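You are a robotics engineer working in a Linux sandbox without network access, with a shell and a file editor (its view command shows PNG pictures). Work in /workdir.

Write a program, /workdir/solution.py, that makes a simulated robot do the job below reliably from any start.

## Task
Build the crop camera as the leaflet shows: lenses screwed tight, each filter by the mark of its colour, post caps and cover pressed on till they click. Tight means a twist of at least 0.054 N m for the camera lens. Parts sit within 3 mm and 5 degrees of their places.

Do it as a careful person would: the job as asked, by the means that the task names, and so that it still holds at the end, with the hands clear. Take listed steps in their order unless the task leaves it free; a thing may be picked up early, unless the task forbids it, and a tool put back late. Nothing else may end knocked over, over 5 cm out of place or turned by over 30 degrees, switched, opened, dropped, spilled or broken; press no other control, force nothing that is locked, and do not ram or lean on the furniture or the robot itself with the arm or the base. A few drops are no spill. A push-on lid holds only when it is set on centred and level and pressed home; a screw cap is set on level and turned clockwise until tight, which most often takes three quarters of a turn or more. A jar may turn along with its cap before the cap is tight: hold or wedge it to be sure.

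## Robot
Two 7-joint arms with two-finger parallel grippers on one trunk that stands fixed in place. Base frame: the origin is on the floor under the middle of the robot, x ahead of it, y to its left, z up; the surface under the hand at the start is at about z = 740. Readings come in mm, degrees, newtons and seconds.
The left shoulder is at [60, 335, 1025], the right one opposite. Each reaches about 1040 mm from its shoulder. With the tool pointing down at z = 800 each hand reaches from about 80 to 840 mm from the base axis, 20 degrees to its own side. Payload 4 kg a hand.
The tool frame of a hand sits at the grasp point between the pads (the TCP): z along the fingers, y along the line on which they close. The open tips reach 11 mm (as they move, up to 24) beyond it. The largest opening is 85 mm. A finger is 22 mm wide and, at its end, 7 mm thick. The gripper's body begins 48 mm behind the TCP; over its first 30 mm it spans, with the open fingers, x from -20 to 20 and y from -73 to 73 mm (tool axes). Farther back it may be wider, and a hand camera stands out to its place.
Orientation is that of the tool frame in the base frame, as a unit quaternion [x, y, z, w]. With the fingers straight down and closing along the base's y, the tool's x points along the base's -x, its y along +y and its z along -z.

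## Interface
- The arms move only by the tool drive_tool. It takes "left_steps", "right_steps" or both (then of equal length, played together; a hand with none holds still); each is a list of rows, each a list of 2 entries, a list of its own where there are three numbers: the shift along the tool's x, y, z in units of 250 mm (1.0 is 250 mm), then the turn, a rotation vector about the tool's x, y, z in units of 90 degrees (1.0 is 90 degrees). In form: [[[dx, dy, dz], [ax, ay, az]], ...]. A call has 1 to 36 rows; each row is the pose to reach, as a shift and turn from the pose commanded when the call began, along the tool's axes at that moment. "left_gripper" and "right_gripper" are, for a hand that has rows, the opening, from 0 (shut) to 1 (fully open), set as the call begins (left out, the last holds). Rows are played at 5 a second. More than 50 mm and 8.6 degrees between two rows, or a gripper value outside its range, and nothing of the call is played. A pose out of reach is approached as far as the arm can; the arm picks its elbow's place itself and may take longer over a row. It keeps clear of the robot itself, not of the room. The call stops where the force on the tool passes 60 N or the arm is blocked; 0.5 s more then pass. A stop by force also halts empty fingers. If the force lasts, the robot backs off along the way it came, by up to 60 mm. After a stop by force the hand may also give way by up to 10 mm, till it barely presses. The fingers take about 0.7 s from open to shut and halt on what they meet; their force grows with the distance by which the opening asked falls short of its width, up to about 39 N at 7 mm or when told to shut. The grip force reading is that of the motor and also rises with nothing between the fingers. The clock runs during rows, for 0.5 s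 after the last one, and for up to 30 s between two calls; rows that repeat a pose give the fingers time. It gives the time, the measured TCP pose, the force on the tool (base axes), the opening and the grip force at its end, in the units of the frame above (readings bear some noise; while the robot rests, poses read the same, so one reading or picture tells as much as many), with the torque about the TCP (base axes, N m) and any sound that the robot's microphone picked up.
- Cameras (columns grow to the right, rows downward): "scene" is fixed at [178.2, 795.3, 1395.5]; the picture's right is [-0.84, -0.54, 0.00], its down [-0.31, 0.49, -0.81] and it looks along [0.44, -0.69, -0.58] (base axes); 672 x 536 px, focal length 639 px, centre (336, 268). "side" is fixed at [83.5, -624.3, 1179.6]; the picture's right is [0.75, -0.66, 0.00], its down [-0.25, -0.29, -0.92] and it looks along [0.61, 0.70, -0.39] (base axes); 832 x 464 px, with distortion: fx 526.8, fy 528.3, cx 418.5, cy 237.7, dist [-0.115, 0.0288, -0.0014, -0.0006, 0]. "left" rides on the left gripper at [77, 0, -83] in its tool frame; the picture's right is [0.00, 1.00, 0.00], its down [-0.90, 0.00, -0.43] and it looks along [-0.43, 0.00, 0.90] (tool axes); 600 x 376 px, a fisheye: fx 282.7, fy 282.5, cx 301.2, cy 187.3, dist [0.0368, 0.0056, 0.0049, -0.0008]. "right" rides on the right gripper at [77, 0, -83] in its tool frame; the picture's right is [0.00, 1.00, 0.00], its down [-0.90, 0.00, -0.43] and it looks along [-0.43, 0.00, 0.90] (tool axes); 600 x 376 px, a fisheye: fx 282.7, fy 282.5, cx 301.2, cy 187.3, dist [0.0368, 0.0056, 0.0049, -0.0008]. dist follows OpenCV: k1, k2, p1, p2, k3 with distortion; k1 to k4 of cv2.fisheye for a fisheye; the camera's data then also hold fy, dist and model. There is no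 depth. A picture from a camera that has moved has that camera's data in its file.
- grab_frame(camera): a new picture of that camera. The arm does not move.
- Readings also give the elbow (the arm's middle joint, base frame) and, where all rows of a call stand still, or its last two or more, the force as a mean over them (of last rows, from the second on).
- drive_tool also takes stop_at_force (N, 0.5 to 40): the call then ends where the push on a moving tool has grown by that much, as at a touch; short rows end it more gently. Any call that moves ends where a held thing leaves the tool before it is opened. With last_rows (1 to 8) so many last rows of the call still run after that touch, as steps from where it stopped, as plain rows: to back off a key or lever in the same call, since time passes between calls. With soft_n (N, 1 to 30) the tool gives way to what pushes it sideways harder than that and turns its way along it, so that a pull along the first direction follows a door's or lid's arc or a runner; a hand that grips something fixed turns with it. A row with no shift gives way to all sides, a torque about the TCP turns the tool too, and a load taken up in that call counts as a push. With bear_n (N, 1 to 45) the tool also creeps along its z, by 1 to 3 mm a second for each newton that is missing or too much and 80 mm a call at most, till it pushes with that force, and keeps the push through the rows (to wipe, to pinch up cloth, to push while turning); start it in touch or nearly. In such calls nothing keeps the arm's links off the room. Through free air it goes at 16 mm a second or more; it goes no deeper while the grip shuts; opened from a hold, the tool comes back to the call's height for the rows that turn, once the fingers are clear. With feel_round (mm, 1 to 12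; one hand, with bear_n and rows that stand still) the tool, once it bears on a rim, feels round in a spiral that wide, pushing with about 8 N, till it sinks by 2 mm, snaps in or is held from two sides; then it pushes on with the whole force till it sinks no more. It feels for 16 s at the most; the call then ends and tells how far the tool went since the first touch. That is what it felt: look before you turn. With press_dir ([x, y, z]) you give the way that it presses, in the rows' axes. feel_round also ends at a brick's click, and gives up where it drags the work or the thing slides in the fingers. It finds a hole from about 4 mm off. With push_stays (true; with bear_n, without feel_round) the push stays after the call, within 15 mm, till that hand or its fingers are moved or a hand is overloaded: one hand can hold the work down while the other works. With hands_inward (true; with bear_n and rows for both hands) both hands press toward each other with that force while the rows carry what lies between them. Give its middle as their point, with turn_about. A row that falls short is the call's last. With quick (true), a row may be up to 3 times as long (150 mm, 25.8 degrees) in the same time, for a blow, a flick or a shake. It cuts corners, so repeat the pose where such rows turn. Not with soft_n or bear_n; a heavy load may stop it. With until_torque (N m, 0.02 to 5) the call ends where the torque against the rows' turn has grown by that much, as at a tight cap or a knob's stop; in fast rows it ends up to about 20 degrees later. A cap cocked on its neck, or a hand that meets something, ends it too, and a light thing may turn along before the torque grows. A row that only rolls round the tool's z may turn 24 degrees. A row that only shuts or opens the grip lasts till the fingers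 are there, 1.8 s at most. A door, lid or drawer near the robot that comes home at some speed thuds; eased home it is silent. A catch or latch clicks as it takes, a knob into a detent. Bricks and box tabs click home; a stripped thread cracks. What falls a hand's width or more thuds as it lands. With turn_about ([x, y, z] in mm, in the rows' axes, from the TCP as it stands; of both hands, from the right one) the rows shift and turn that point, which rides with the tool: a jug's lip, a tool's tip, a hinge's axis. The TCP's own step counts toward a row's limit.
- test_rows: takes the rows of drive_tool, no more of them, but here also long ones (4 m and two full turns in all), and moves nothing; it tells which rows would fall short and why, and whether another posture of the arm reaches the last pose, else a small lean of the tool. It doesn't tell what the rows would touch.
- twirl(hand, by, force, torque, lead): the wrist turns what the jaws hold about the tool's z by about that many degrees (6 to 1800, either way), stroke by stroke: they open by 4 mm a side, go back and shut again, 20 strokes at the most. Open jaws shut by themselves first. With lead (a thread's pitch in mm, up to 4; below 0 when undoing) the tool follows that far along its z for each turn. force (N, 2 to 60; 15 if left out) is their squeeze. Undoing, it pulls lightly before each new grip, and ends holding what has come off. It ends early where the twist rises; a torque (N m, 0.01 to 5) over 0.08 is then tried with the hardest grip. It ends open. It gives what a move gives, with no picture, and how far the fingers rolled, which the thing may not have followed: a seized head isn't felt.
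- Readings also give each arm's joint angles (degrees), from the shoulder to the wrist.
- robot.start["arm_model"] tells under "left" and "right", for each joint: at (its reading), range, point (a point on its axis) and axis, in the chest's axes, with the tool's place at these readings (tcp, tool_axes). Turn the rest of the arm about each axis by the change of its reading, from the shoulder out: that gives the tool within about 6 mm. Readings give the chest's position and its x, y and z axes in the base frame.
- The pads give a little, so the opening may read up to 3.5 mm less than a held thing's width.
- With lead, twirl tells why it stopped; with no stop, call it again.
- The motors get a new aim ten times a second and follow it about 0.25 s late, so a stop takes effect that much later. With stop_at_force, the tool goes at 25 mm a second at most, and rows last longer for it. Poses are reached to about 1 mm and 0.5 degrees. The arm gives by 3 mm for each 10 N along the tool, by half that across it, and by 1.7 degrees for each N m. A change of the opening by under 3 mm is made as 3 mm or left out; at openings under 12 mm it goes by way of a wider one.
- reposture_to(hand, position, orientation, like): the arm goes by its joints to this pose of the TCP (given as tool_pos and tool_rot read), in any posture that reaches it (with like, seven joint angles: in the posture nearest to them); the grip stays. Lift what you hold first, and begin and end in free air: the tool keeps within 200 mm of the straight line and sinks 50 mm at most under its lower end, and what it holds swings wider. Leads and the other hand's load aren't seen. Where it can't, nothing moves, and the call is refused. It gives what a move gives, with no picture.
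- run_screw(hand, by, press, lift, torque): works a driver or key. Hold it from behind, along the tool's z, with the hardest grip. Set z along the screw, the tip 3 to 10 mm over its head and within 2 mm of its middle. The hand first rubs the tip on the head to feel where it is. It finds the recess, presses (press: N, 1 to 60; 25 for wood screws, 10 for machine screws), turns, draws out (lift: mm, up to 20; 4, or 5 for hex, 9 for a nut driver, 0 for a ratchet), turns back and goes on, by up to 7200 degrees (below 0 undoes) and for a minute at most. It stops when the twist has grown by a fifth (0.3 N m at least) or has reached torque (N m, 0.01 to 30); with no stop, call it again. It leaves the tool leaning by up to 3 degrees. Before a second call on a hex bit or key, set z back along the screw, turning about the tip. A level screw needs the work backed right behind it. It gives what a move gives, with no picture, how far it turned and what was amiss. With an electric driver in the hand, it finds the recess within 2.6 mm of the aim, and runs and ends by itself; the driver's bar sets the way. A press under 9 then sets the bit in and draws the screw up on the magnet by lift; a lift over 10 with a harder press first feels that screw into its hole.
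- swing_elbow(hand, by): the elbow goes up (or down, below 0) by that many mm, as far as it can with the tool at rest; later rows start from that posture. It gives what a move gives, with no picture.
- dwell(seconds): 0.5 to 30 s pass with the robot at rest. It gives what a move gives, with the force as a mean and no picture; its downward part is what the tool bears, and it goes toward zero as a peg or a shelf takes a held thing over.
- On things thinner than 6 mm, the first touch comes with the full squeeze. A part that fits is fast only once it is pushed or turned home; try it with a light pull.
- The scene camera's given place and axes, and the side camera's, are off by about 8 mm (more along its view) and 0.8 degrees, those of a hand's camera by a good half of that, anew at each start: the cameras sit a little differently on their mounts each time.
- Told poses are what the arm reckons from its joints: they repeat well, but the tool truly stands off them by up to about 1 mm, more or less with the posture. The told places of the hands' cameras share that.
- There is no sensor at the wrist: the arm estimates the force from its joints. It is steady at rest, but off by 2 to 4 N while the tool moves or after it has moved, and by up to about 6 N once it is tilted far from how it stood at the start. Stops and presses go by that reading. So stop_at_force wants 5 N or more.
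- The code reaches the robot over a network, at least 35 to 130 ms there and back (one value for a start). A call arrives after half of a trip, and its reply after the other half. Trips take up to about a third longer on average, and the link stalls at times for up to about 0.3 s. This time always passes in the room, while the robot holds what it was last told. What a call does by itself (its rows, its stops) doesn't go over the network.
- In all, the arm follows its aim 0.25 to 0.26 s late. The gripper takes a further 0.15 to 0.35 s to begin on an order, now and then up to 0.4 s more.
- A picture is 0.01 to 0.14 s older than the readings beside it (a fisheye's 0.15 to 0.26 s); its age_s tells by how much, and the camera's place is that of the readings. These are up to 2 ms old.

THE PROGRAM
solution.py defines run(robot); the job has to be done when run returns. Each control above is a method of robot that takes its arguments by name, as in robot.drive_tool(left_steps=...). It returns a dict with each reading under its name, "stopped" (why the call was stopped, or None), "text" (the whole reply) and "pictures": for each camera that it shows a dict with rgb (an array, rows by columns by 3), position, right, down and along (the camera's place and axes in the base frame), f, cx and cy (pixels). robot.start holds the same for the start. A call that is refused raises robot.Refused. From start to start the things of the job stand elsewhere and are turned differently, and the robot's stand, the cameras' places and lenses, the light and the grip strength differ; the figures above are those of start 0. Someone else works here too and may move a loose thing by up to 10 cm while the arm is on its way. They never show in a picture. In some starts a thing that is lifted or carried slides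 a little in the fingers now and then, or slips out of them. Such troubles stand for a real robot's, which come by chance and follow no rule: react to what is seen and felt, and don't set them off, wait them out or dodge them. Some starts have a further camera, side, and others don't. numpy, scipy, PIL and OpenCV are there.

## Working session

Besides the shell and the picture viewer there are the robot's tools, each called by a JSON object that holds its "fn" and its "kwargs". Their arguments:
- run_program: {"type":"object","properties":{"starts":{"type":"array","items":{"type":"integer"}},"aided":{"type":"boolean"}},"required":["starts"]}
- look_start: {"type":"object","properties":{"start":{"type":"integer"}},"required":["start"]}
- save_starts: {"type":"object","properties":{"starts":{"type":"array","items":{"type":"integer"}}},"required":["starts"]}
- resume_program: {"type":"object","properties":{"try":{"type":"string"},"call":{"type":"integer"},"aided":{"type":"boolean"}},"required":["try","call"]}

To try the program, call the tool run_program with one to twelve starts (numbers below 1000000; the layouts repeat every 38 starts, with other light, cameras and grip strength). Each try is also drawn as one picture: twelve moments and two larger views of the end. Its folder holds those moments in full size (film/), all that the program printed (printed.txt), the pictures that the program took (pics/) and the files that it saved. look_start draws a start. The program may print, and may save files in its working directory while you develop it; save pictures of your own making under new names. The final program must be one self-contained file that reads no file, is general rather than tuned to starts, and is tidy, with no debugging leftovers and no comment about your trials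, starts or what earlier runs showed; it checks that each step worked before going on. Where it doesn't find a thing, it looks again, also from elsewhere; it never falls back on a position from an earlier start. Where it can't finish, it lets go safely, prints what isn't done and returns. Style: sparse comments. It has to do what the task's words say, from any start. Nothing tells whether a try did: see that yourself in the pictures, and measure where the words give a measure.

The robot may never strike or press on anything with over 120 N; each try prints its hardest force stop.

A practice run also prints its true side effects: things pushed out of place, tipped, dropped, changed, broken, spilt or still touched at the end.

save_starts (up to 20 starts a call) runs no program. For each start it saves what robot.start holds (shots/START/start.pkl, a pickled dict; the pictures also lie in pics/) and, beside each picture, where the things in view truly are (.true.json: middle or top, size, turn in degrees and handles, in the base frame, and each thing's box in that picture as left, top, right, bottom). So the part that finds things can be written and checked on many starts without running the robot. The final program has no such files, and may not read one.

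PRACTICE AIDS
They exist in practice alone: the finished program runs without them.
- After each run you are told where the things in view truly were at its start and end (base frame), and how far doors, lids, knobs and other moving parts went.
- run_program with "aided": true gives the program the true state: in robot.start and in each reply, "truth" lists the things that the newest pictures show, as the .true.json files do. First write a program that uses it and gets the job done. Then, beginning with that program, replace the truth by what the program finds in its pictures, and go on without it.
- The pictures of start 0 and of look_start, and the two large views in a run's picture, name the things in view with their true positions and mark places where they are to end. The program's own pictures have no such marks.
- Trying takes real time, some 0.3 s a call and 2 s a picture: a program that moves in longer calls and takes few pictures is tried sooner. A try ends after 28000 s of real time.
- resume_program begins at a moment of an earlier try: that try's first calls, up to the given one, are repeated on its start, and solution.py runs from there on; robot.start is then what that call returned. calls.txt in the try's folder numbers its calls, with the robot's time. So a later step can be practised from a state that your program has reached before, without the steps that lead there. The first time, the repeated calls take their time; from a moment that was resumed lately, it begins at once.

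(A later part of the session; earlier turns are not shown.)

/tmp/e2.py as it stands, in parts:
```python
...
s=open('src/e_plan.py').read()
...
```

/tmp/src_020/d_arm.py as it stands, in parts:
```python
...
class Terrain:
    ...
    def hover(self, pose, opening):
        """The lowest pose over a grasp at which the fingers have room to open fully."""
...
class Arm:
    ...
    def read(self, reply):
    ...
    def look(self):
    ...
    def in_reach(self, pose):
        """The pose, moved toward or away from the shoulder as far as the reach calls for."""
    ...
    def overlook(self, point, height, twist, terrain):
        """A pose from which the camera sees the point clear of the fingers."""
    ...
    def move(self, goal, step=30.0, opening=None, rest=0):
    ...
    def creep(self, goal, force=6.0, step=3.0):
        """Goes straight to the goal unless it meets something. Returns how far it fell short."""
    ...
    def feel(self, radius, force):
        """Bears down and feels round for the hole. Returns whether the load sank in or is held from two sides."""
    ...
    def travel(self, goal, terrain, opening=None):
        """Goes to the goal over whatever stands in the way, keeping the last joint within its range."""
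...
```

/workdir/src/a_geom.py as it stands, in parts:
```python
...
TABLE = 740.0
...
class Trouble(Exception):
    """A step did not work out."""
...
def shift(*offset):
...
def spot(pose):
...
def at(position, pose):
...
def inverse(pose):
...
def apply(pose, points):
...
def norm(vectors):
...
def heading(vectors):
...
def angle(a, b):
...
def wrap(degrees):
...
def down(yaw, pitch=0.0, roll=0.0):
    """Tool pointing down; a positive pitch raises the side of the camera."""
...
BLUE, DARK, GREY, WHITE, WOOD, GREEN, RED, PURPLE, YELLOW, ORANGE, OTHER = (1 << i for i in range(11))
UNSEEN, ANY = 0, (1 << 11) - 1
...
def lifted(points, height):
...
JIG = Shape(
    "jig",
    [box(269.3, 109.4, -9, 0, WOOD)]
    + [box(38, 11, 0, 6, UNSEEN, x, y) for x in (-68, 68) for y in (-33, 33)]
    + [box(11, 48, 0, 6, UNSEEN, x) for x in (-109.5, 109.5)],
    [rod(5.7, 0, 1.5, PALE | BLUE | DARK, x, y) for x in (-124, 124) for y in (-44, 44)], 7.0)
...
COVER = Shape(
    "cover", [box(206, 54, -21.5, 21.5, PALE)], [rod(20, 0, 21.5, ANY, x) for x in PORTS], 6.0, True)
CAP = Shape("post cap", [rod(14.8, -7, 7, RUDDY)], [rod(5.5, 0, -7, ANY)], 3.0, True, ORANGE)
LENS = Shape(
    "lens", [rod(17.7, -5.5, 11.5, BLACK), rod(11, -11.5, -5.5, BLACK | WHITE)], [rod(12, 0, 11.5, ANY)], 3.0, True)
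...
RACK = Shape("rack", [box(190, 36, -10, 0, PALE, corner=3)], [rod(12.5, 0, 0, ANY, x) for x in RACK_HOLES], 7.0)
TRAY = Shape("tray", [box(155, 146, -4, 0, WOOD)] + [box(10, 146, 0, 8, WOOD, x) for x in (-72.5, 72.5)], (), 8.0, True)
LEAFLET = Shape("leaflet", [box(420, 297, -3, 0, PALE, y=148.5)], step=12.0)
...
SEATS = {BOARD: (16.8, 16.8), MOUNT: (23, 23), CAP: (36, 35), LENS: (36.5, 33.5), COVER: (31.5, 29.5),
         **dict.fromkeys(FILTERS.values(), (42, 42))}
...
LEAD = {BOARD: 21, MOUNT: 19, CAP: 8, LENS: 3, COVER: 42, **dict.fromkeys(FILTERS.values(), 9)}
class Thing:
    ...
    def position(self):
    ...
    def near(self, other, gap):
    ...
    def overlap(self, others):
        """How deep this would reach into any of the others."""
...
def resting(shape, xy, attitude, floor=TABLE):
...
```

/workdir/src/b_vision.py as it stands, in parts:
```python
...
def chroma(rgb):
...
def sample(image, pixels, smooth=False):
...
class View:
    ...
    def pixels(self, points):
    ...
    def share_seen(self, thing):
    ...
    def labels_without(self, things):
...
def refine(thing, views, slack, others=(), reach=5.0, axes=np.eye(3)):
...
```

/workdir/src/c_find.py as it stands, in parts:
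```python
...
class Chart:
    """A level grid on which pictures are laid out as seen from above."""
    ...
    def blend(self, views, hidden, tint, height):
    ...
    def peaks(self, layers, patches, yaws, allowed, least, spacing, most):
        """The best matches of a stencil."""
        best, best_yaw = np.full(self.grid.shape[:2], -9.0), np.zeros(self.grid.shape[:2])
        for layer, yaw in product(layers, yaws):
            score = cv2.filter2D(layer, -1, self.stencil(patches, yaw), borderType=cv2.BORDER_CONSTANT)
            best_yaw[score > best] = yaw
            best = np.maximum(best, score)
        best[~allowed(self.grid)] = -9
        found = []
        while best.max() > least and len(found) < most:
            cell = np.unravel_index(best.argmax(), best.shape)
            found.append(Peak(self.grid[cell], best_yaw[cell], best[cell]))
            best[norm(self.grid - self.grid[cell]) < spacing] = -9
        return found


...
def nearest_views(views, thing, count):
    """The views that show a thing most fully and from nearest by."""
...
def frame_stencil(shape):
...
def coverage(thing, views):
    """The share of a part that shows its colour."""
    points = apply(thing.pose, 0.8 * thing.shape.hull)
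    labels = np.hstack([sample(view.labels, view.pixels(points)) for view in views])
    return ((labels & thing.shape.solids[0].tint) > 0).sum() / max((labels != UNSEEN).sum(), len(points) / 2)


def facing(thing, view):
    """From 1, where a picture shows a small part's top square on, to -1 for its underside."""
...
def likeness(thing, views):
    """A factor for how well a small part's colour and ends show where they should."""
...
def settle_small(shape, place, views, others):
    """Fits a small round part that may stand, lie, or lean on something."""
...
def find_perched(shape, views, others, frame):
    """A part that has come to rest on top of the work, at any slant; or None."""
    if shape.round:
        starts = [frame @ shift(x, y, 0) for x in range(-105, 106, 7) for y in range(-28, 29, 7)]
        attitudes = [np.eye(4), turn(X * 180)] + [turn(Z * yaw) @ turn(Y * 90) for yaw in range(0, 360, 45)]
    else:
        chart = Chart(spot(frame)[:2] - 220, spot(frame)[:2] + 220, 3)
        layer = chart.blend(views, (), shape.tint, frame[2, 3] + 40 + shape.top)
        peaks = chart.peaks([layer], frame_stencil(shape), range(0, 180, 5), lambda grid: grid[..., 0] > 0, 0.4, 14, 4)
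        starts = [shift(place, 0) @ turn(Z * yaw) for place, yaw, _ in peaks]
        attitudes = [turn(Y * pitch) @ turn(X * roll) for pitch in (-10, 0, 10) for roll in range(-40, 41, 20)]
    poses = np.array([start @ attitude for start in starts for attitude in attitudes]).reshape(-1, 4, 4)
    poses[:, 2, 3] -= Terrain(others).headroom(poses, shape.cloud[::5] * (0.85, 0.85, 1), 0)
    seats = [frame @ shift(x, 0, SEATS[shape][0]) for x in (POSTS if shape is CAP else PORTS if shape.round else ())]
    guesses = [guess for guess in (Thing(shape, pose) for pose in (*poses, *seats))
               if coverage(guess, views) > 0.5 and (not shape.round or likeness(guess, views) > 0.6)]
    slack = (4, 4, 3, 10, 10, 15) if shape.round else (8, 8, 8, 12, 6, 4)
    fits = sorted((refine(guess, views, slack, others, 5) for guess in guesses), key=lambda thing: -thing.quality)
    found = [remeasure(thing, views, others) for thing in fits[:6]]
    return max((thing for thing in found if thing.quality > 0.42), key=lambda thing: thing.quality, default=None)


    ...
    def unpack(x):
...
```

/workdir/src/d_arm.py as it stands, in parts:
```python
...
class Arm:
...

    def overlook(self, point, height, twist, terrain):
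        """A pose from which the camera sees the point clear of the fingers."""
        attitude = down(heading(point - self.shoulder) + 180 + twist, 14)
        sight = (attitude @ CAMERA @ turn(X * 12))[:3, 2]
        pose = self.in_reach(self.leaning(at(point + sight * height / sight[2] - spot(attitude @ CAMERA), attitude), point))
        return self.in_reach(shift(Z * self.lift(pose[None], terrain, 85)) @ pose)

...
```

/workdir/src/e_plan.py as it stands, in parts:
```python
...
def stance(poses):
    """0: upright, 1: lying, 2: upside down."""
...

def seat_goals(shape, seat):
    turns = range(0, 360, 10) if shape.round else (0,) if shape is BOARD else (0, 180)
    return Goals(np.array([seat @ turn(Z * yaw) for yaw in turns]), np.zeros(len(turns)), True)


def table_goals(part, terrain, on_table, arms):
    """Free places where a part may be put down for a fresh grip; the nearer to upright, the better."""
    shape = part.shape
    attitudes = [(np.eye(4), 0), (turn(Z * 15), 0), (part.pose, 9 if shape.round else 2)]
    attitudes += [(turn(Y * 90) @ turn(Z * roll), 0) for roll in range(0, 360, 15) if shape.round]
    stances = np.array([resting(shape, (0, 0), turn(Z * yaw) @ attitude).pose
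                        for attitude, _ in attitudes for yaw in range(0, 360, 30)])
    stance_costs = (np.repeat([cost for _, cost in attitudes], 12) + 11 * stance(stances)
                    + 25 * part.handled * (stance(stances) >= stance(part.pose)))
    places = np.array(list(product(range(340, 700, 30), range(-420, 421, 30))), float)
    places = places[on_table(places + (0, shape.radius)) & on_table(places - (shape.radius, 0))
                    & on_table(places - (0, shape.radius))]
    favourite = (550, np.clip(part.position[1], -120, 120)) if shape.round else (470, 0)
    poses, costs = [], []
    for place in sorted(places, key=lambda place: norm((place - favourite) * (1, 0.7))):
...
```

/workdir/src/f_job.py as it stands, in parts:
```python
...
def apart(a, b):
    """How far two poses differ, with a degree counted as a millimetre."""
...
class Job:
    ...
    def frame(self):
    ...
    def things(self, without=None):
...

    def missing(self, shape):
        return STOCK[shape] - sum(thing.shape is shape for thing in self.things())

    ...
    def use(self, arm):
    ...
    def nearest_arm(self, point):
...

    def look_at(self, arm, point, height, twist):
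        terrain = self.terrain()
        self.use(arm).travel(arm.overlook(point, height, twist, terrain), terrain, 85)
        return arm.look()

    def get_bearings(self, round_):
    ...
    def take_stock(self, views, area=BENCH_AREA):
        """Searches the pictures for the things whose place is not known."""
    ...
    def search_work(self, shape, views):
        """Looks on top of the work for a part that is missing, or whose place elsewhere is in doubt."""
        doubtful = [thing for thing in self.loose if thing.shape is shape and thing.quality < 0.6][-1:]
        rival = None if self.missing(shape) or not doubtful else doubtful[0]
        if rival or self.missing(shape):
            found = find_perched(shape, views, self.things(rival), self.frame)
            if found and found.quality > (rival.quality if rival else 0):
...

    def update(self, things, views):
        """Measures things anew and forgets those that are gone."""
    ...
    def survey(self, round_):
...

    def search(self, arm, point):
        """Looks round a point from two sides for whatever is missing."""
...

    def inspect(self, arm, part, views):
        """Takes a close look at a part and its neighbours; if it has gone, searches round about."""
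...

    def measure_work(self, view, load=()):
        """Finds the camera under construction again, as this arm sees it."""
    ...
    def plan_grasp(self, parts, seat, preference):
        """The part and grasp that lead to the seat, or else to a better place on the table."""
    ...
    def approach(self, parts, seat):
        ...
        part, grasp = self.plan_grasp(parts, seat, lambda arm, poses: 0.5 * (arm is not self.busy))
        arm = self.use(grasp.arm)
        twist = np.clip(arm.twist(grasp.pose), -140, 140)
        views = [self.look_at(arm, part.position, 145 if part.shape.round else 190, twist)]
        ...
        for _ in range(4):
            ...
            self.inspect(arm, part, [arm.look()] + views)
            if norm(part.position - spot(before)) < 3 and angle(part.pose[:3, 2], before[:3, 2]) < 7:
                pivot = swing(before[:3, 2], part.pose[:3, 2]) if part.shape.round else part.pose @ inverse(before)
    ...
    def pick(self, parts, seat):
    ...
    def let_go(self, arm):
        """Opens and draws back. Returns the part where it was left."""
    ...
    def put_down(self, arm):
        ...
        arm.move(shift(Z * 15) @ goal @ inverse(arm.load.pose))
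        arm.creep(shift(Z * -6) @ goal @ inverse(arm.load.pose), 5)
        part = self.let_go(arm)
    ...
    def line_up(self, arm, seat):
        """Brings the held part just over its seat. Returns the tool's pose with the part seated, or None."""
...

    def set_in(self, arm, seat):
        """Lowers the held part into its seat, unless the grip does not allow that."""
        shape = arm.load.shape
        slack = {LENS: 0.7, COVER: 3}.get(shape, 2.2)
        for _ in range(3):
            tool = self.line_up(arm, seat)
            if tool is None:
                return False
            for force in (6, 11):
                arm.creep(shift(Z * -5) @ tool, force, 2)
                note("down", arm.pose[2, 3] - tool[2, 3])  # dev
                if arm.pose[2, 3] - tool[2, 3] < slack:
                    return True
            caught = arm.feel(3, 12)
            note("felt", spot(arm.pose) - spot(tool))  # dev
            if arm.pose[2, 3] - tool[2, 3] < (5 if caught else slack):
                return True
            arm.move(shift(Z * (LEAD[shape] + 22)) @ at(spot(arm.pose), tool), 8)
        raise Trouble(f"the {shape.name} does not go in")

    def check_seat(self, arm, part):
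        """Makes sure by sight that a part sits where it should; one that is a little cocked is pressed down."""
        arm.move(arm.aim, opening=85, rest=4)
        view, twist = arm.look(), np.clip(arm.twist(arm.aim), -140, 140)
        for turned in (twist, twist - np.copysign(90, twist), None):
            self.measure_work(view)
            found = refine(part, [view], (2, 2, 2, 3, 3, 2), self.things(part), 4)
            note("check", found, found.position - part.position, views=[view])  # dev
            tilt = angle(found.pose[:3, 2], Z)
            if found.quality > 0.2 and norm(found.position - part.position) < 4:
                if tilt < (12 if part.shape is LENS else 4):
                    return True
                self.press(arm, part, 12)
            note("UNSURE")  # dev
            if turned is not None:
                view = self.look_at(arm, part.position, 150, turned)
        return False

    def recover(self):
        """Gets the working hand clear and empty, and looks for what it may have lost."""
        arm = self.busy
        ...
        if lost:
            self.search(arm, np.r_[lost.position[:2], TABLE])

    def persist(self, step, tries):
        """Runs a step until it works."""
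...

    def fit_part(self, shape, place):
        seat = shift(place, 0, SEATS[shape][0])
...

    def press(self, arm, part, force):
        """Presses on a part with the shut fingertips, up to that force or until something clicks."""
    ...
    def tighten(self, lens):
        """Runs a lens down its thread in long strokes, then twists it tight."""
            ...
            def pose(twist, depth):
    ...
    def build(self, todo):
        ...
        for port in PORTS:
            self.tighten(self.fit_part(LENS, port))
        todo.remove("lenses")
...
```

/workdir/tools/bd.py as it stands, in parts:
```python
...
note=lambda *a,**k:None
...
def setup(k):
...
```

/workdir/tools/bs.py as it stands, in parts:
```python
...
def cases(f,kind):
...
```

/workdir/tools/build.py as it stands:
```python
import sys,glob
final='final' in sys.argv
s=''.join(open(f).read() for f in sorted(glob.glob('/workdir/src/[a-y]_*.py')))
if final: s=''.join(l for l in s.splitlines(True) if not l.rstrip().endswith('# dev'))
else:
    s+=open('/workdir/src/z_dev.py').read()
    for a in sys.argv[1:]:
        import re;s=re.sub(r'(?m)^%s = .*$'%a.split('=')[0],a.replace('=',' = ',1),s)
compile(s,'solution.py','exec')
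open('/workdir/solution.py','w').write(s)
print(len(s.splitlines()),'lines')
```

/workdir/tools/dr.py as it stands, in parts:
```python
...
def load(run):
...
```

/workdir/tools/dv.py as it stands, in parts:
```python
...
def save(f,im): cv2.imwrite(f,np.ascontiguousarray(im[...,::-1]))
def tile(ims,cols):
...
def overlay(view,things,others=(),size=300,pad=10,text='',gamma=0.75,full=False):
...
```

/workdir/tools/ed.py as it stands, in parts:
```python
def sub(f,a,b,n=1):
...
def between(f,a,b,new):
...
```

```bash
cd /workdir && export OMP_NUM_THREADS=1 OPENBLAS_NUM_THREADS=1 && cat > tools/t9.py <<'EOF'
exec(open('/workdir/tools/bs.py').read().split("if __name__=='__main__':\n    kind")[0])
R=pickle.load(open('/workdir/exp/bs_cap.pkl','rb'));by={}
for r in R: by.setdefault(r['f'],{})[r['k']]=r
S=[];W=[]
def stats(th,views):
    pts=apply(th.pose,0.8*th.shape.hull);o=[]
    for v in views:
        px=v.pixels(pts);l=sample(v.labels,px);m=l!=UNSEEN
        if m.sum()<8: continue
        lev,st,hue=chroma(sample(v.rgb,px)[None]);o.append((((l&ORANGE)>0)[m].mean(),((l&(ORANGE|RED))>0)[m].mean(),np.median(st[0][m]),np.median(hue[0][m]),np.median(lev[0][m])))
    return o
for f in by:
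    for k,c,views in cases(f,'cap'):
        r=by[f][k]
        if abs(r['tilt']-r['tt'])<25 and norm(r['e'])<4.5:
            S+=stats(Thing(CAP,r['pose']),views)
            jig=[t for t in unpack(c['others']) if t.shape is JIG][0]
            for x,y in((0,45),(115,0),(-115,0),(30,-45)): W+=stats(Thing(CAP,jig.pose@shift(x,y,3)),views)
for n,A in(('cap',S),('wood',W)):
    A=np.array(A);print(n,len(A));print(np.percentile(A,[0,1,5,25,50,75,95,99,100],axis=0).round(2))
EOF
python3 tools/t9.py
```

```text
cap 351
[[  0.69   0.78   0.67 -44.94  55.38]
 [  0.72   0.83   0.75 -44.56  64.84]
 [  0.78   0.91   0.83 -44.15  75.66]
 [  0.94   1.     0.98 -43.26  92.71]
 [  1.     1.     1.05 -42.71 102.65]
 [  1.     1.     1.11 -41.83 108.32]
 [  1.     1.     1.18 -40.58 115.37]
 [  1.     1.     1.22 -39.14 124.41]
 [  1.     1.     1.25 -38.7  133.83]]
wood 752
[[   0.      0.      0.03 -165.58    8.92]
 [   0.      0.      0.06  -99.89   19.53]
 [   0.      0.      0.1   -63.38   32.63]
 [   0.      0.      0.32  -61.8    83.34]
 [   0.      0.      0.36  -60.83   97.89]
 [   0.      0.      0.39  -59.81  107.55]
 [   0.      0.      0.43  122.39  119.97]
 [   0.64    0.66    0.98  128.86  127.97]
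 [   1.      1.      1.08  146.59  134.3 ]]
```

```bash
cd /workdir && export OMP_NUM_THREADS=1 OPENBLAS_NUM_THREADS=1 && cat > /tmp/e.py <<'EOF'
exec(open('tools/ed.py').read())
C,D,E,F=['src/%s.py'%n for n in('c_find','d_arm','e_plan','f_job')]
sub(C,"((labels & thing.shape.solids[0].tint) > 0).sum()","((labels & thing.shape.tint) > 0).sum()")
sub(C,'''        chart = Chart(spot(frame)[:2] - 220, spot(frame)[:2] + 220, 3)
        layer = chart.blend(views, (), shape.tint, frame[2, 3] + 40 + shape.top)
        peaks = chart.peaks([layer], frame_stencil(shape), range(0, 180, 5), lambda grid: grid[..., 0] > 0, 0.4, 14, 4)
''','''        chart = Chart(spot(frame)[:2] - 240, spot(frame)[:2] + 240, 3)
        layer = chart.blend(views, [t for t in others if t.shape is LEAFLET], shape.tint, frame[2, 3] + 40 + shape.top)
        close = lambda places: (abs(apply(inverse(frame), lifted(places.reshape(-1, 2), 0))[:, :2]) < (150, 75)).all(1)
        peaks = chart.peaks([layer], frame_stencil(shape), range(0, 180, 5), close, 0.4, 14, 4)
''')
sub(C,"best[~allowed(self.grid)] = -9","best[~allowed(self.grid).reshape(best.shape)] = -9")
sub(E,'''    stance_costs = (''','''    stances[stance(stances) == 1, 2, 3] += 2.5
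    stance_costs = (''')
sub(F,"arm.creep(shift(Z * -6) @ goal @ inverse(arm.load.pose), 5)","arm.creep(shift(Z * -8) @ goal @ inverse(arm.load.pose), 5)")
sub(D,'''    def overlook(self, point, height, twist, terrain):
        """A pose from which the camera sees the point clear of the fingers."""
        attitude = down(heading(point - self.shoulder) + 180 + twist, 14)''','''    def overlook(self, point, height, twist, slant, terrain):
        """A pose from which the camera sees the point clear of the fingers."""
        attitude = down(heading(point - self.shoulder) + 180 + twist, 14 - slant)''')
sub(F,'''    def look_at(self, arm, point, height, twist):
        terrain = self.terrain()
        self.use(arm).travel(arm.overlook(point, height, twist, terrain), terrain, 85)
        return arm.look()
''','''    def look_at(self, arm, point, height, twist, slant=0):
        terrain = self.terrain()
        self.use(arm).travel(arm.overlook(point, height, twist, slant, terrain), terrain, 85)
        return arm.look()

    def look_closely(self, arm, part, twist):
        """A part that lies on its side is seen aslant, so that one of its ends shows."""
        if not lying(part):
            return self.look_at(arm, part.position, 145 if part.shape.round else 190, np.clip(twist, -140, 140))
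        along = wrap(2 * (heading(part.pose[:, 2]) - heading(part.position - arm.shoulder))) / 2
        twist = min((along - 180, along, along + 180), key=lambda turned: abs(turned - twist) + 999 * (abs(turned) > 140))
        return self.look_at(arm, part.position, 130, twist, 32)
''')
sub(E,'''def seat_goals(''','''def lying(part):
    return part.shape.round and stance(part.pose) == 1


def seat_goals(''')
between(F,"    def search(self, arm, point):","    def inspect(",'''    def search(self, arm, point, shape):
        """Looks round a point from two sides for a part, and for whatever else is missing."""
        twist = np.clip(arm.twist(arm.aim), -140, 140)
        views = [self.look_at(arm, point, 240, turned) for turned in (twist, twist - np.copysign(100, twist))]
        self.update([thing for thing in self.loose if thing.shape in LEAD and norm(thing.position - point) < 160
                     and max(view.share_seen(thing) for view in views) > 0.9], views)
        self.take_stock(views, (point[:2] - 280, point[:2] + 280))
        if self.built[0].near(Thing(shape, shift(point)), 30):
            self.search_work(shape, views)

''')
EOF
cat tools/ed.py; python3 /tmp/e.py; sed -n '/def search(self/,/def measure_work/p' src/f_job.py
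```

```text
def sub(f,a,b,n=1):
    f='/workdir/src/'+f if '/' not in f else f
    s=open(f).read(); assert s.count(a)>=1,(f,a); assert n==0 or s.count(a)==1,('many',f,a); open(f,'w').write(s.replace(a,b))
def between(f,a,b,new):
    f='/workdir/src/'+f if '/' not in f else f
    s=open(f).read(); i=s.index(a); j=s.index(b,i+1) if b else len(s); open(f,'w').write(s[:i]+new+s[j:])
    def search(self, arm, point, shape):
        """Looks round a point from two sides for a part, and for whatever else is missing."""
        twist = np.clip(arm.twist(arm.aim), -140, 140)
        views = [self.look_at(arm, point, 240, turned) for turned in (twist, twist - np.copysign(100, twist))]
        self.update([thing for thing in self.loose if thing.shape in LEAD and norm(thing.position - point) < 160
                     and max(view.share_seen(thing) for view in views) > 0.9], views)
        self.take_stock(views, (point[:2] - 280, point[:2] + 280))
        if self.built[0].near(Thing(shape, shift(point)), 30):
            self.search_work(shape, views)

    def inspect(self, arm, part, views):
        """Takes a close look at a part and its neighbours; if it has gone, searches round about."""
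        self.update([thing for thing in self.loose if thing is part or (
            thing.shape in LEAD and thing.near(part, 40) and views[0].share_seen(thing) > 0.9)], views)
        note("evidence", evidence(part, views[0], self.things()))  # dev
        if part in self.loose and evidence(part, views[0], self.things()) < 0.17:
            self.loose.remove(part)
        if part not in self.loose:
            self.search(arm, part.position)
            raise Trouble(f"the {part.shape.name} is not where it was")

    def measure_work(self, view, load=()):
```

```bash
cd /workdir && export OMP_NUM_THREADS=1 OPENBLAS_NUM_THREADS=1 && cat > /tmp/e.py <<'EOF'
exec(open('tools/ed.py').read())
C,D,E,F=['src/%s.py'%n for n in('c_find','d_arm','e_plan','f_job')]
sub(F,'''        doubtful = [thing for thing in self.loose if thing.shape is shape and thing.quality < 0.6][-1:]
        rival = None if self.missing(shape) or not doubtful else doubtful[0]
        if rival or self.missing(shape):
''','''        rival = None if self.missing(shape) else self.known(shape)[-1]
        if not rival or rival.quality < 0.6:
''')
sub(F,'''    def missing(self, shape):''','''    def known(self, shape):
        return [thing for thing in self.loose if thing.shape is shape]

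    def missing(self, shape):''')
sub(F,"            self.search(arm, part.position)\n            raise Trouble(f\"the {part.shape.name} is not where","            self.search(arm, part.position, part.shape)\n            raise Trouble(f\"the {part.shape.name} is not where")
between(F,"        arm = self.use(grasp.arm)\n        twist = np.clip(arm.twist(grasp.pose)","            if norm(part.position - spot(before))",'''        overview = axis = None
        for _ in range(7):
            if not overview or lying(part) and abs(part.pose[:3, 2] @ axis) < 0.8:
                axis = part.pose[:3, 2]
                overview = self.look_closely(grasp.arm, part, grasp.arm.twist(grasp.pose))
                self.inspect(grasp.arm, part, [overview])
                continue
            first = grasp
            _, grasp = self.plan_grasp([part], seat, lambda other, poses: 3 * (other is not first.arm) + np.minimum(
                np.maximum(apart(poses, first.pose) - 20, 0) / 15, 3))
            before, arm = part.pose, self.use(grasp.arm)
            terrain = self.terrain()
            arm.travel(arm.in_reach(terrain.hover(grasp.pose, grasp.opening)), terrain, 85)
            self.inspect(arm, part, [arm.look(), overview])
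''')
between(F,"    def set_in(self","    def recover(",'''    def set_in(self, arm, seat):
        """Lowers the held part into its seat, unless the grip does not allow that."""
        shape = arm.load.shape
        slack = {LENS: 0.7, COVER: 3}.get(shape, 2.2)
        for _ in range(2):
            tool = self.line_up(arm, seat)
            if tool is None:
                return False
            for force in (6, 11):
                arm.creep(shift(Z * -5) @ tool, force, 2)
                note("down", arm.pose[2, 3] - tool[2, 3])  # dev
                if arm.pose[2, 3] - tool[2, 3] < slack:
                    return True
            caught = arm.feel(3, 12)
            note("felt", spot(arm.pose) - spot(tool))  # dev
            # A lens that has found its thread would take the mount along if it were drawn back.
            allowance = 9 if shape is LENS else 5 if caught else slack
            if arm.pose[2, 3] - tool[2, 3] < allowance and norm(arm.pose[:2, 3] - tool[:2, 3]) < 6:
                return True
            arm.move(shift(Z * (LEAD[shape] + 22)) @ at(spot(arm.pose), tool), 8)
        raise Trouble(f"the {shape.name} does not go in")

    def check_seat(self, arm, part):
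        """Makes sure by sight that a part sits where it should; one that is a little cocked is pressed down."""
        arm.move(arm.aim, opening=85, rest=4)
        view, twist = arm.look(), np.clip(arm.twist(arm.aim), -140, 140)
        for turned in (twist, twist - np.copysign(90, twist), None):
            self.measure_work(view)
            found = refine(part, [view], (2, 2, 2, 3, 3, 2), self.things(part), 4)
            if part.shape.round:
                found.quality *= likeness(found, [view]) * (facing(part, view) > 0.45)
            note("check", found, found.position - part.position, facing(part, view), views=[view])  # dev
            if found.quality > (0.3 if part.shape.round else 0.2) and norm(found.position - part.position) < 4:
                if angle(found.pose[:3, 2], Z) < (12 if part.shape is LENS else 4):
                    return True
                self.press(arm, part, 12)
            note("UNSURE")  # dev
            if turned is not None:
                view = self.look_at(arm, part.position, 150, turned)
        return False

''')
sub(F,"self.search(arm, np.r_[lost.position[:2], TABLE])","self.search(arm, np.r_[lost.position[:2], TABLE], lost.shape)")
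between(F,"    def fit_part(self","    def press(self",'''    def locate(self, shape, round_):
        """Looks over the whole table, and then on top of the work, for parts of a kind."""
        self.survey(round_)
        if self.missing(shape):
            self.search(self.nearest_arm(spot(self.frame)), spot(self.frame), shape)

    def bring(self, shape, seat):
        """Brings a part of that kind to a seat, by way of the table if it has to be turned or taken anew."""
        for _ in range(4):
            if not self.known(shape):
                raise Trouble(f"the {shape.name} is not found")
            for part in self.known(shape):
                if norm(part.position - spot(self.frame @ seat)) < 3 and angle(part.pose[:3, 2], Z) < 6 and shape.round:
                    self.loose.remove(part)
                    return
            arm = self.pick(self.known(shape), seat)
            if self.set_in(arm, seat):
                self.let_go(arm)
                return
            self.put_down(arm)
        raise Trouble(f"no grip is found that brings the {shape.name} to its place")

    def fit_part(self, shape, place):
        seat = shift(place, 0, SEATS[shape][0])

        def attempt(round_):
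            if round_ % 4 == 3 or round_ and self.missing(shape) or not self.known(shape):
                self.locate(shape, round_)
            self.bring(shape, seat)
            part = Thing(shape, self.frame @ seat)
            self.built.append(part)
            if not self.check_seat(self.busy, part):
                self.reject(part)
                raise Trouble(f"the {shape.name} does not sit in its place")
            return part

        return self.persist(attempt, 9)

    def reject(self, part):
        self.built.remove(part)
        self.search(self.busy, part.position, part.shape)

    def fit_lens(self, port):
        def attempt(round_):
            lens = self.fit_part(LENS, port)
            try:
                self.tighten(lens)
            except Trouble:
                self.recover()
                self.reject(lens)
                raise

        self.persist(attempt, 2)

''')
sub(F,"            self.tighten(self.fit_part(LENS, port))","            self.fit_lens(port)")
EOF
python3 /tmp/e.py; python3 tools/build.py; python3 tools/bc.py; (time python3 tools/bd.py plan) 2>&1 | cut -c1-220
```

```text
1996 lines
('cap', np.False_) 45 [0.   0.   0.   0.   0.12]
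    0.12(q0.27 l0.45 d3.7 top1.0) 20s1:S170 86; 0.00(q0.23 l0.00 d2.5 top1.0) 19s13:S39 86; 0.00(q0.22 l0.00 d3.1 top1.0) 20s1:S139 86; 0.00(q0.22 l0.80 d4.9 top1.0) 20s1:S172 86; 0.00(q0.22 l0.96 d4.3 top1.0) 20s1:S171 86; 0.00(q0.21 l0.00 d3.3 top-1.0) 20s1:S87 86
('cap', True) 48 [0.44 0.66 0.78 0.84 0.86]
    0.44(q0.44 l1.00 d0.7 top1.0) 20s14:S30 -86; 0.62(q0.62 l1.00 d0.8 top1.0) 19s9:S51 86; 0.62(q0.62 l1.00 d0.2 top1.0) 20s16:S30 -86; 0.63(q0.63 l1.00 d0.4 top1.0) 20s1:S139 -86; 0.66(q0.66 l1.00 d0.5 top1.0) 20s2:S73 86; 0.66(q0.66 l1.00 d0.7 top1.0) 19s12:S65 86
('filter', np.False_) 118 [0.   0.   0.   0.   0.26]
    0.26(q0.26 l1.00 d1.8 top1.0) 19s12:S210 57; 0.24(q0.24 l1.00 d2.3 top1.0) 19s26:S179 57; 0.23(q0.23 l1.00 d1.4 top0.3) 19s12:S194 57; 0.21(q0.30 l0.69 d3.8 top1.0) 19s7:S195 -57; 0.12(q0.31 l0.39 d3.7 top0.9) 19s19:S130 -19; 0.02(q0.23 l0.07 d1.9 top1.0) 19s12:S151 19
('filter', True) 71 [0.38 0.66 0.77 0.82 0.85]
    0.38(q0.68 l0.55 d1.7 top1.0) 20s16:S83 -19; 0.56(q0.56 l1.00 d2.6 top1.0) 19s7:S210 -19; 0.57(q0.57 l1.00 d0.5 top1.0) 18s3:S87 19; 0.62(q0.62 l1.00 d1.4 top1.0) 18s3:S81 -19; 0.65(q0.65 l1.00 d2.0 top1.0) 19s9:S179 -19; 0.65(q0.65 l1.00 d1.2 top1.0) 20s10:S84 -57
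('lens', np.False_) 136 [0.   0.05 0.08 0.13 0.57]
    0.57(q0.57 l1.00 d3.5 top1.0) 19s29:S144 19; 0.40(q0.40 l1.00 d1.3 top0.7) 19s7:S125 -19; 0.31(q0.31 l1.00 d1.8 top-1.0) 18s21:S46 19; 0.26(q0.35 l0.75 d3.1 top-1.0) 19s13:S103 57; 0.25(q0.50 l0.50 d1.6 top-1.0) 20s33:S62 19; 0.25(q0.32 l0.78 d2.1 top-1.0) 20s8:S62 57
('lens', True) 83 [0.09 0.41 0.59 0.71 0.87]
    0.09(q0.56 l0.17 d1.5 top-0.3) 18s21:S46 -57; 0.16(q0.64 l0.25 d0.9 top-0.6) 19s19:S113 57; 0.19(q0.58 l0.34 d0.4 top-0.9) 20s10:S77 57; 0.30(q0.36 l0.84 d3.7 top0.1) 19s9:S154 57; 0.31(q0.39 l0.80 d1.1 top0.9) 18s4:S83 57; 0.32(q0.32 l1.00 d1.1 top1.0) 20s20:S52 -19
ok 60 of 88
BAD 1 post cap [u-30 v-57 z7 t105; u-36 v-69 z-2 t0] WRONG post cap q0.38 e9 t90/105 1s
BAD 3 lens [u-88 v155 z0 t90] WRONG lens q0.48 e161 t87/90 29s
BAD 5 lens [u-40 v-241 z0 t90; u-88 v155 z0 t90] WRONG lens q0.61 e3 t90/0 30s
BAD 10 cover [] WRONG cover q0.43 e999 t45/None 8s
BAD 14 lens [u118 v65 z0 t90] WRONG lens q0.53 e163 t85/90 29s
BAD 26 lens [u-82 v180 z0 t90; u108 v144 z0 t90] lens q0.80 e1 t2/0 NOWAY 31s
BAD 27 lens [u-82 v180 z0 t90; u19 v0 z36 t0] lens q0.72 e1 t2/0 NOWAY 34s
BAD 37 lens [u-31 v168 z0 t90] WRONG lens q0.43 e131 t84/90 31s
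BAD 40 lens [u165 v178 z0 t90] lens q0.56 e1 t1/0 NOWAY 35s
BAD 41 green filter [u-227 v-398 z4 t90]  0s
BAD 48 lens [u70 v66 z0 t90] lens q0.65 e1 t1/0 NOWAY 30s
BAD 58 lens [u-41 v-101 z0 t90; u-9 v-1 z39 t0] lens q0.70 e1 t90/90 plan 12; lens q0.59 e1 t2/0 NOWAY 31s
BAD 59 lens [u4 v-5 z39 t0; u-7 v-72 z0 t90; u-20 v-1 z36 t77] lens q0.66 e4 t0/0 NOWAY 33s
BAD 60 green filter [u-185 v-379 z4 t90]  2s
BAD 61 red filter [u-1215 v-1572 z-736 t90; u-1462 v-2166 z-736 t90] lens q0.57 e1 t90/90 1s
BAD 63 yellow filter [u-1492 v-2221 z-736 t90; u-848 v-734 z-743 t180]  0s
BAD 64 post cap [u-134 v-35 z7 t180] WRONG post cap q0.55 e9 t180/180 1s
BAD 65 post cap [u61 v-19 z25 t0] WRONG post cap q0.81 e6 t7/0 2s
BAD 67 lens [] WRONG lens q0.51 e999 t84/None 33s
BAD 68 lens [] WRONG lens q0.58 e999 t0/None 34s
BAD 69 lens [u-2 v6 z39 t0; u65 v-85 z0 t90] lens q0.69 e1 t90/90 plan 14; WRONG lens q0.55 e9 t90/60 35s
BAD 75 lens [u-21 v0 z36 t0] WRONG lens q0.46 e35 t84/0 29s
BAD 77 lens [u31 v-165 z0 t90; u-20 v-1 z33 t0] lens q0.51 e1 t90/90 plan 9; WRONG lens q0.65 e15 t65/78 33s
BAD 78 lens [u99 v-136 z2 t180; u-20 v0 z33 t0] lens q0.66 e1 t180/180 plan 20; WRONG lens q0.59 e4 t90/0 31s
BAD 80 cover [u8 v16 z47 t28]  8s
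BAD 82 lens mount [u-118 v113 z-4 t0] WRONG cover q0.53 e6 t0/0; lens mount q0.60 e1 t2/0 plan 7 8s

real	6m21.840s
user	12m28.962s
sys	0m6.475s
```

```bash
cd /workdir && export OMP_NUM_THREADS=1 OPENBLAS_NUM_THREADS=1 && cat > tools/bdv.py <<'EOF'
# bdv.py indices : pictures of the last bd.py results
exec(open('/workdir/tools/bd.py').read().split("PLAN='plan'")[0])
R=pickle.load(open('/workdir/exp/bd.pkl','rb'));ims=[]
for k in map(int,sys.argv[1:]):
    c,job,views,point=setup(k);new=unpack(R[k] or [])
    print(k,[(t.shape.name,apply(inverse(job.frame),t.position).round().tolist()) for t in new],'built',[(t.shape.name[:6],round(apply(inverse(job.frame),t.position)[0])) for t in job.built[2:]])
    for v in views[:2]: ims.append(overlay(v,new or job.built[:1],size=(500,313),full=True,text=str(k)))
save('/workdir/v/a.png',tile(ims,4))
EOF
python3 tools/bdv.py 3 14 26 37 48 80
```

```text
3 [('lens', [61.0, -1.0, 38.0])] built [('board', 0), ('lens m', 0), ('post c', 86)]
14 [('lens', [-21.0, -9.0, 39.0])] built [('board', 0), ('lens m', 0), ('post c', -86), ('post c', 86)]
26 [('lens', [-57.0, 0.0, 35.0])] built [('board', 0), ('lens m', 0), ('post c', -86), ('post c', 86), ('lens', -57)]
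37 [('lens', [-4.0, 8.0, 36.0])] built [('board', 0), ('lens m', 0), ('post c', -86), ('post c', 86)]
48 [('lens', [-57.0, 1.0, 36.0])] built [('board', 0), ('lens m', 0), ('post c', -86), ('post c', 86), ('lens', -57)]
80 [] built [('board', 0), ('lens m', 0), ('post c', -86), ('post c', 86), ('lens', -57), ('lens', 19), ('lens', 57), ('red fi', -19)]
```

View /workdir/v/a.png

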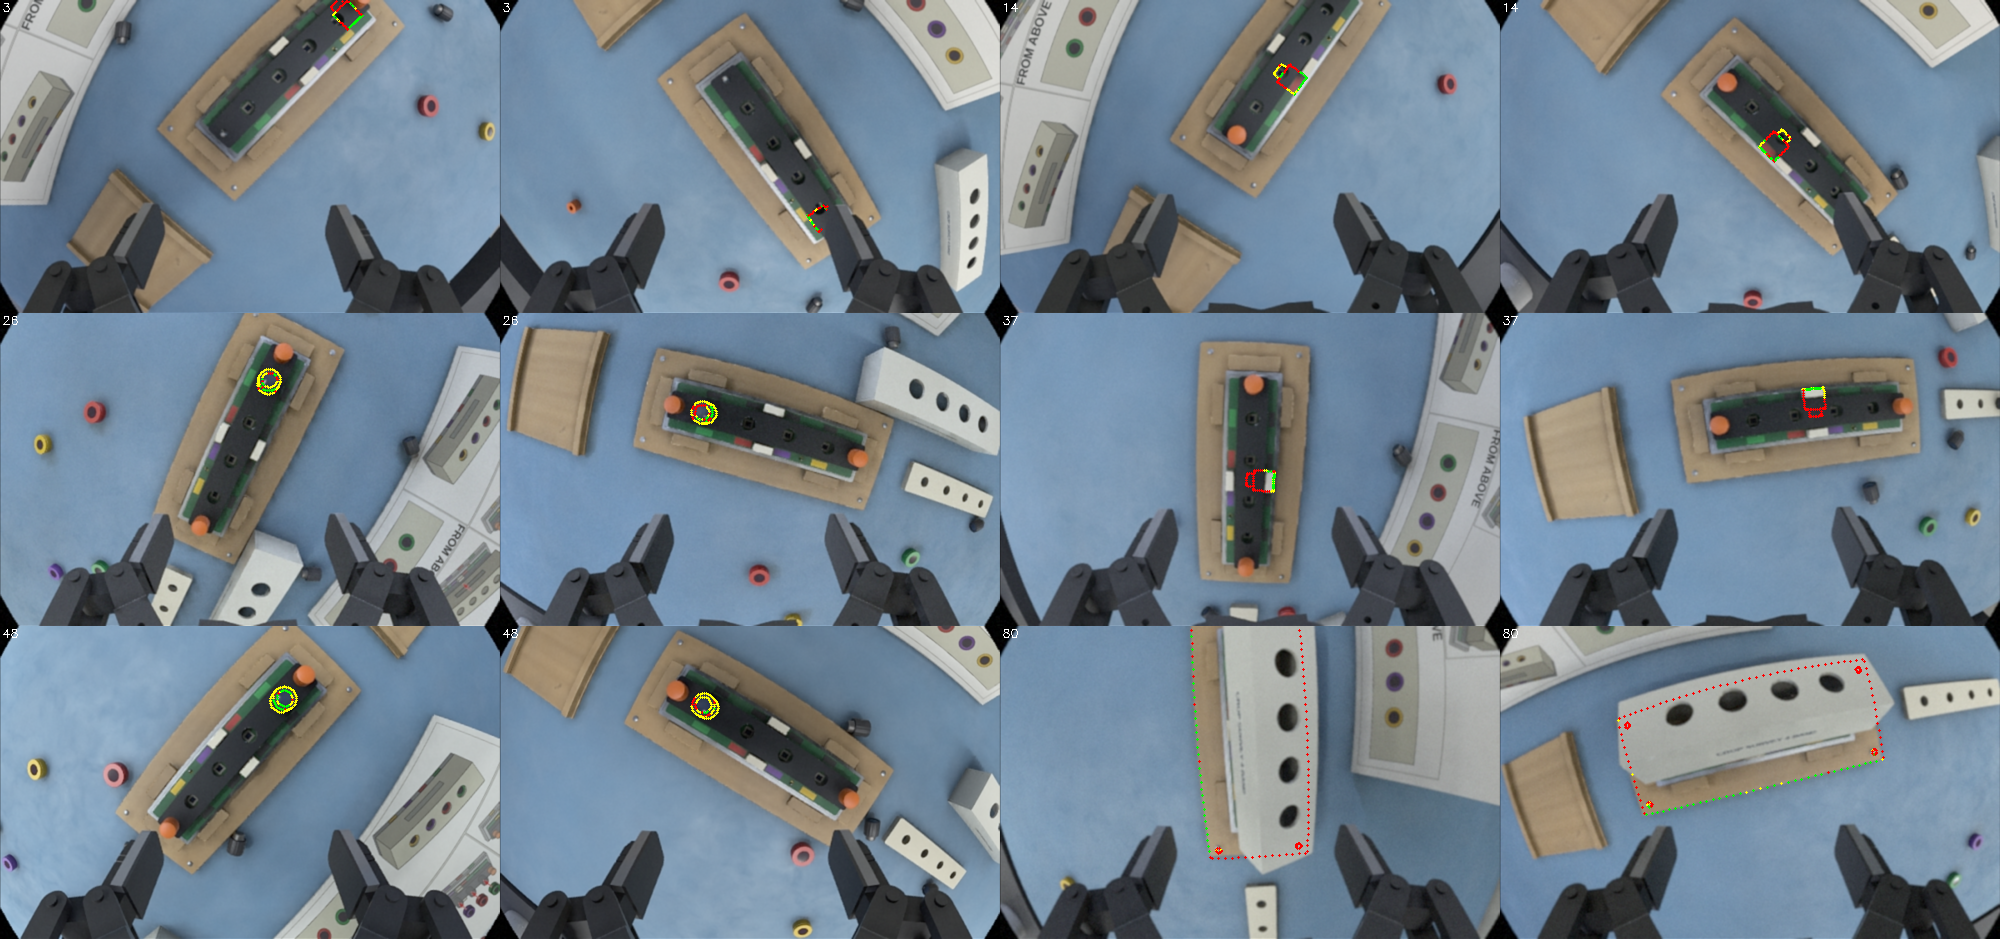

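```bash
cd /workdir && export OMP_NUM_THREADS=1 OPENBLAS_NUM_THREADS=1 && cat > tools/t10.py <<'EOF'
exec(open('/workdir/tools/bd.py').read().split("PLAN='plan'")[0])
ims=[]
for k in map(int,sys.argv[1:]):
    c,job,views,point=setup(k);shape=SH[c['name']];others=job.things();t=np.array(c['truth'][0]['centre'],float)
    chart=Chart(point[:2]-280,point[:2]+280,2)
    hidden=[o for o in others if o.shape not in (JIG,TRAY) and (o.shape is not RACK or shape is LENS)]
    layers=[np.maximum(l,0) for l,_ in chart.layers(views,hidden,shape.tint,TABLE+9)]
    patches=((shape.width+22,0,0,-0.6),(shape.width+12,0,0,0),(shape.width,0,0,1))
    pk=chart.peaks(layers,patches,[0],job.on_table,0.1,22,12)
    ch=nearest_views(views,resting(shape,t[:2],np.eye(4)),2);th=settle_small(shape,t[:2],ch,others)
    print(k,'missing',job.missing(shape),'truth',t,[(round(p.score,2),round(norm(p.place-t[:2]))) for p in pk],'settle q%.2f e%.1f'%(th.quality,norm(th.position-t)),'lik %.2f'%likeness(th,ch),'ov %.1f'%th.overlap(others))
    for v in views:
        ims.append(overlay(v,[th],others,220,text=str(k)))
        px=v.pixels(t[None])[0].round().astype(int);l=v.labels_without(hidden);im=np.uint8(np.clip(v.rgb,0,255));im[(l&shape.tint)>0]=(255,0,255);im[l==0]//=3
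        im=cv2.copyMakeBorder(im,300,300,300,300,0)[px[1]+270:px[1]+330,px[0]+270:px[0]+330];ims.append(cv2.resize(im,(220,220),interpolation=0))
save('/workdir/v/a.png',tile(ims,8))
EOF
python3 tools/t10.py 3 14 26 37 48 40
```

```text
3 missing 1 truth [865. 187. 749.] [(np.float64(0.34), 458), (np.float64(0.3), 114), (np.float64(0.28), 159), (np.float64(0.2), 208), (np.float64(0.2), 152), (np.float64(0.19), 237), (np.float64(0.19), 211), (np.float64(0.18), 232), (np.float64(0.18), 210), (np.float64(0.17), 263), (np.float64(0.16), 211), (np.float64(0.16), 103)] settle q0.63 e0.7 lik 0.94 ov -4.8
14 missing 1 truth [676.  32. 749.] [(np.float64(0.87), 2), (np.float64(0.85), 288), (np.float64(0.85), 454), (np.float64(0.84), 265), (np.float64(0.83), 446), (np.float64(0.81), 444), (np.float64(0.81), 448), (np.float64(0.79), 211), (np.float64(0.79), 228), (np.float64(0.54), 244), (np.float64(0.5), 211), (np.float64(0.46), 448)] settle q0.38 e0.5 lik 0.53 ov -0.1
26 missing 1 truth [790.  31. 749.] [(np.float64(0.98), 193), (np.float64(0.77), 277), (np.float64(0.76), 460), (np.float64(0.73), 289), (np.float64(0.7), 458), (np.float64(0.6), 457), (np.float64(0.51), 353), (np.float64(0.42), 197), (np.float64(0.39), 179), (np.float64(0.34), 213), (np.float64(0.33), 254), (np.float64(0.3), 362)] settle q0.60 e0.8 lik 1.00 ov 1.4
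37 missing 1 truth [830.  31. 749.] [(np.float64(0.97), 254), (np.float64(0.88), 273), (np.float64(0.84), 442), (np.float64(0.83), 442), (np.float64(0.8), 437), (np.float64(0.8), 437), (np.float64(0.78), 310), (np.float64(0.59), 439), (np.float64(0.49), 337), (np.float64(0.36), 302), (np.float64(0.34), 363), (np.float64(0.33), 223)] settle q0.39 e3.8 lik 0.92 ov -1.9
48 missing 1 truth [676.  30. 749.] [(np.float64(0.91), 2), (np.float64(0.61), 192), (np.float64(0.38), 129), (np.float64(0.3), 21), (np.float64(0.28), 93), (np.float64(0.28), 199), (np.float64(0.25), 110), (np.float64(0.23), 64), (np.float64(0.23), 273), (np.float64(0.22), 267), (np.float64(0.21), 269), (np.float64(0.21), 240)] settle q0.59 e1.3 lik 1.00 ov -1.5
40 missing 1 truth [ 838. -166.  749.] [(np.float64(0.91), 5), (np.float64(0.66), 351), (np.float64(0.61), 496), (np.float64(0.43), 373), (np.float64(0.41), 399), (np.float64(0.38), 428), (np.float64(0.33), 386), (np.float64(0.31), 414), (np.float64(0.3), 440), (np.float64(0.3), 379), (np.float64(0.28), 190), (np.float64(0.28), 134)] settle q0.56 e0.8 lik 1.00 ov -31.9
```

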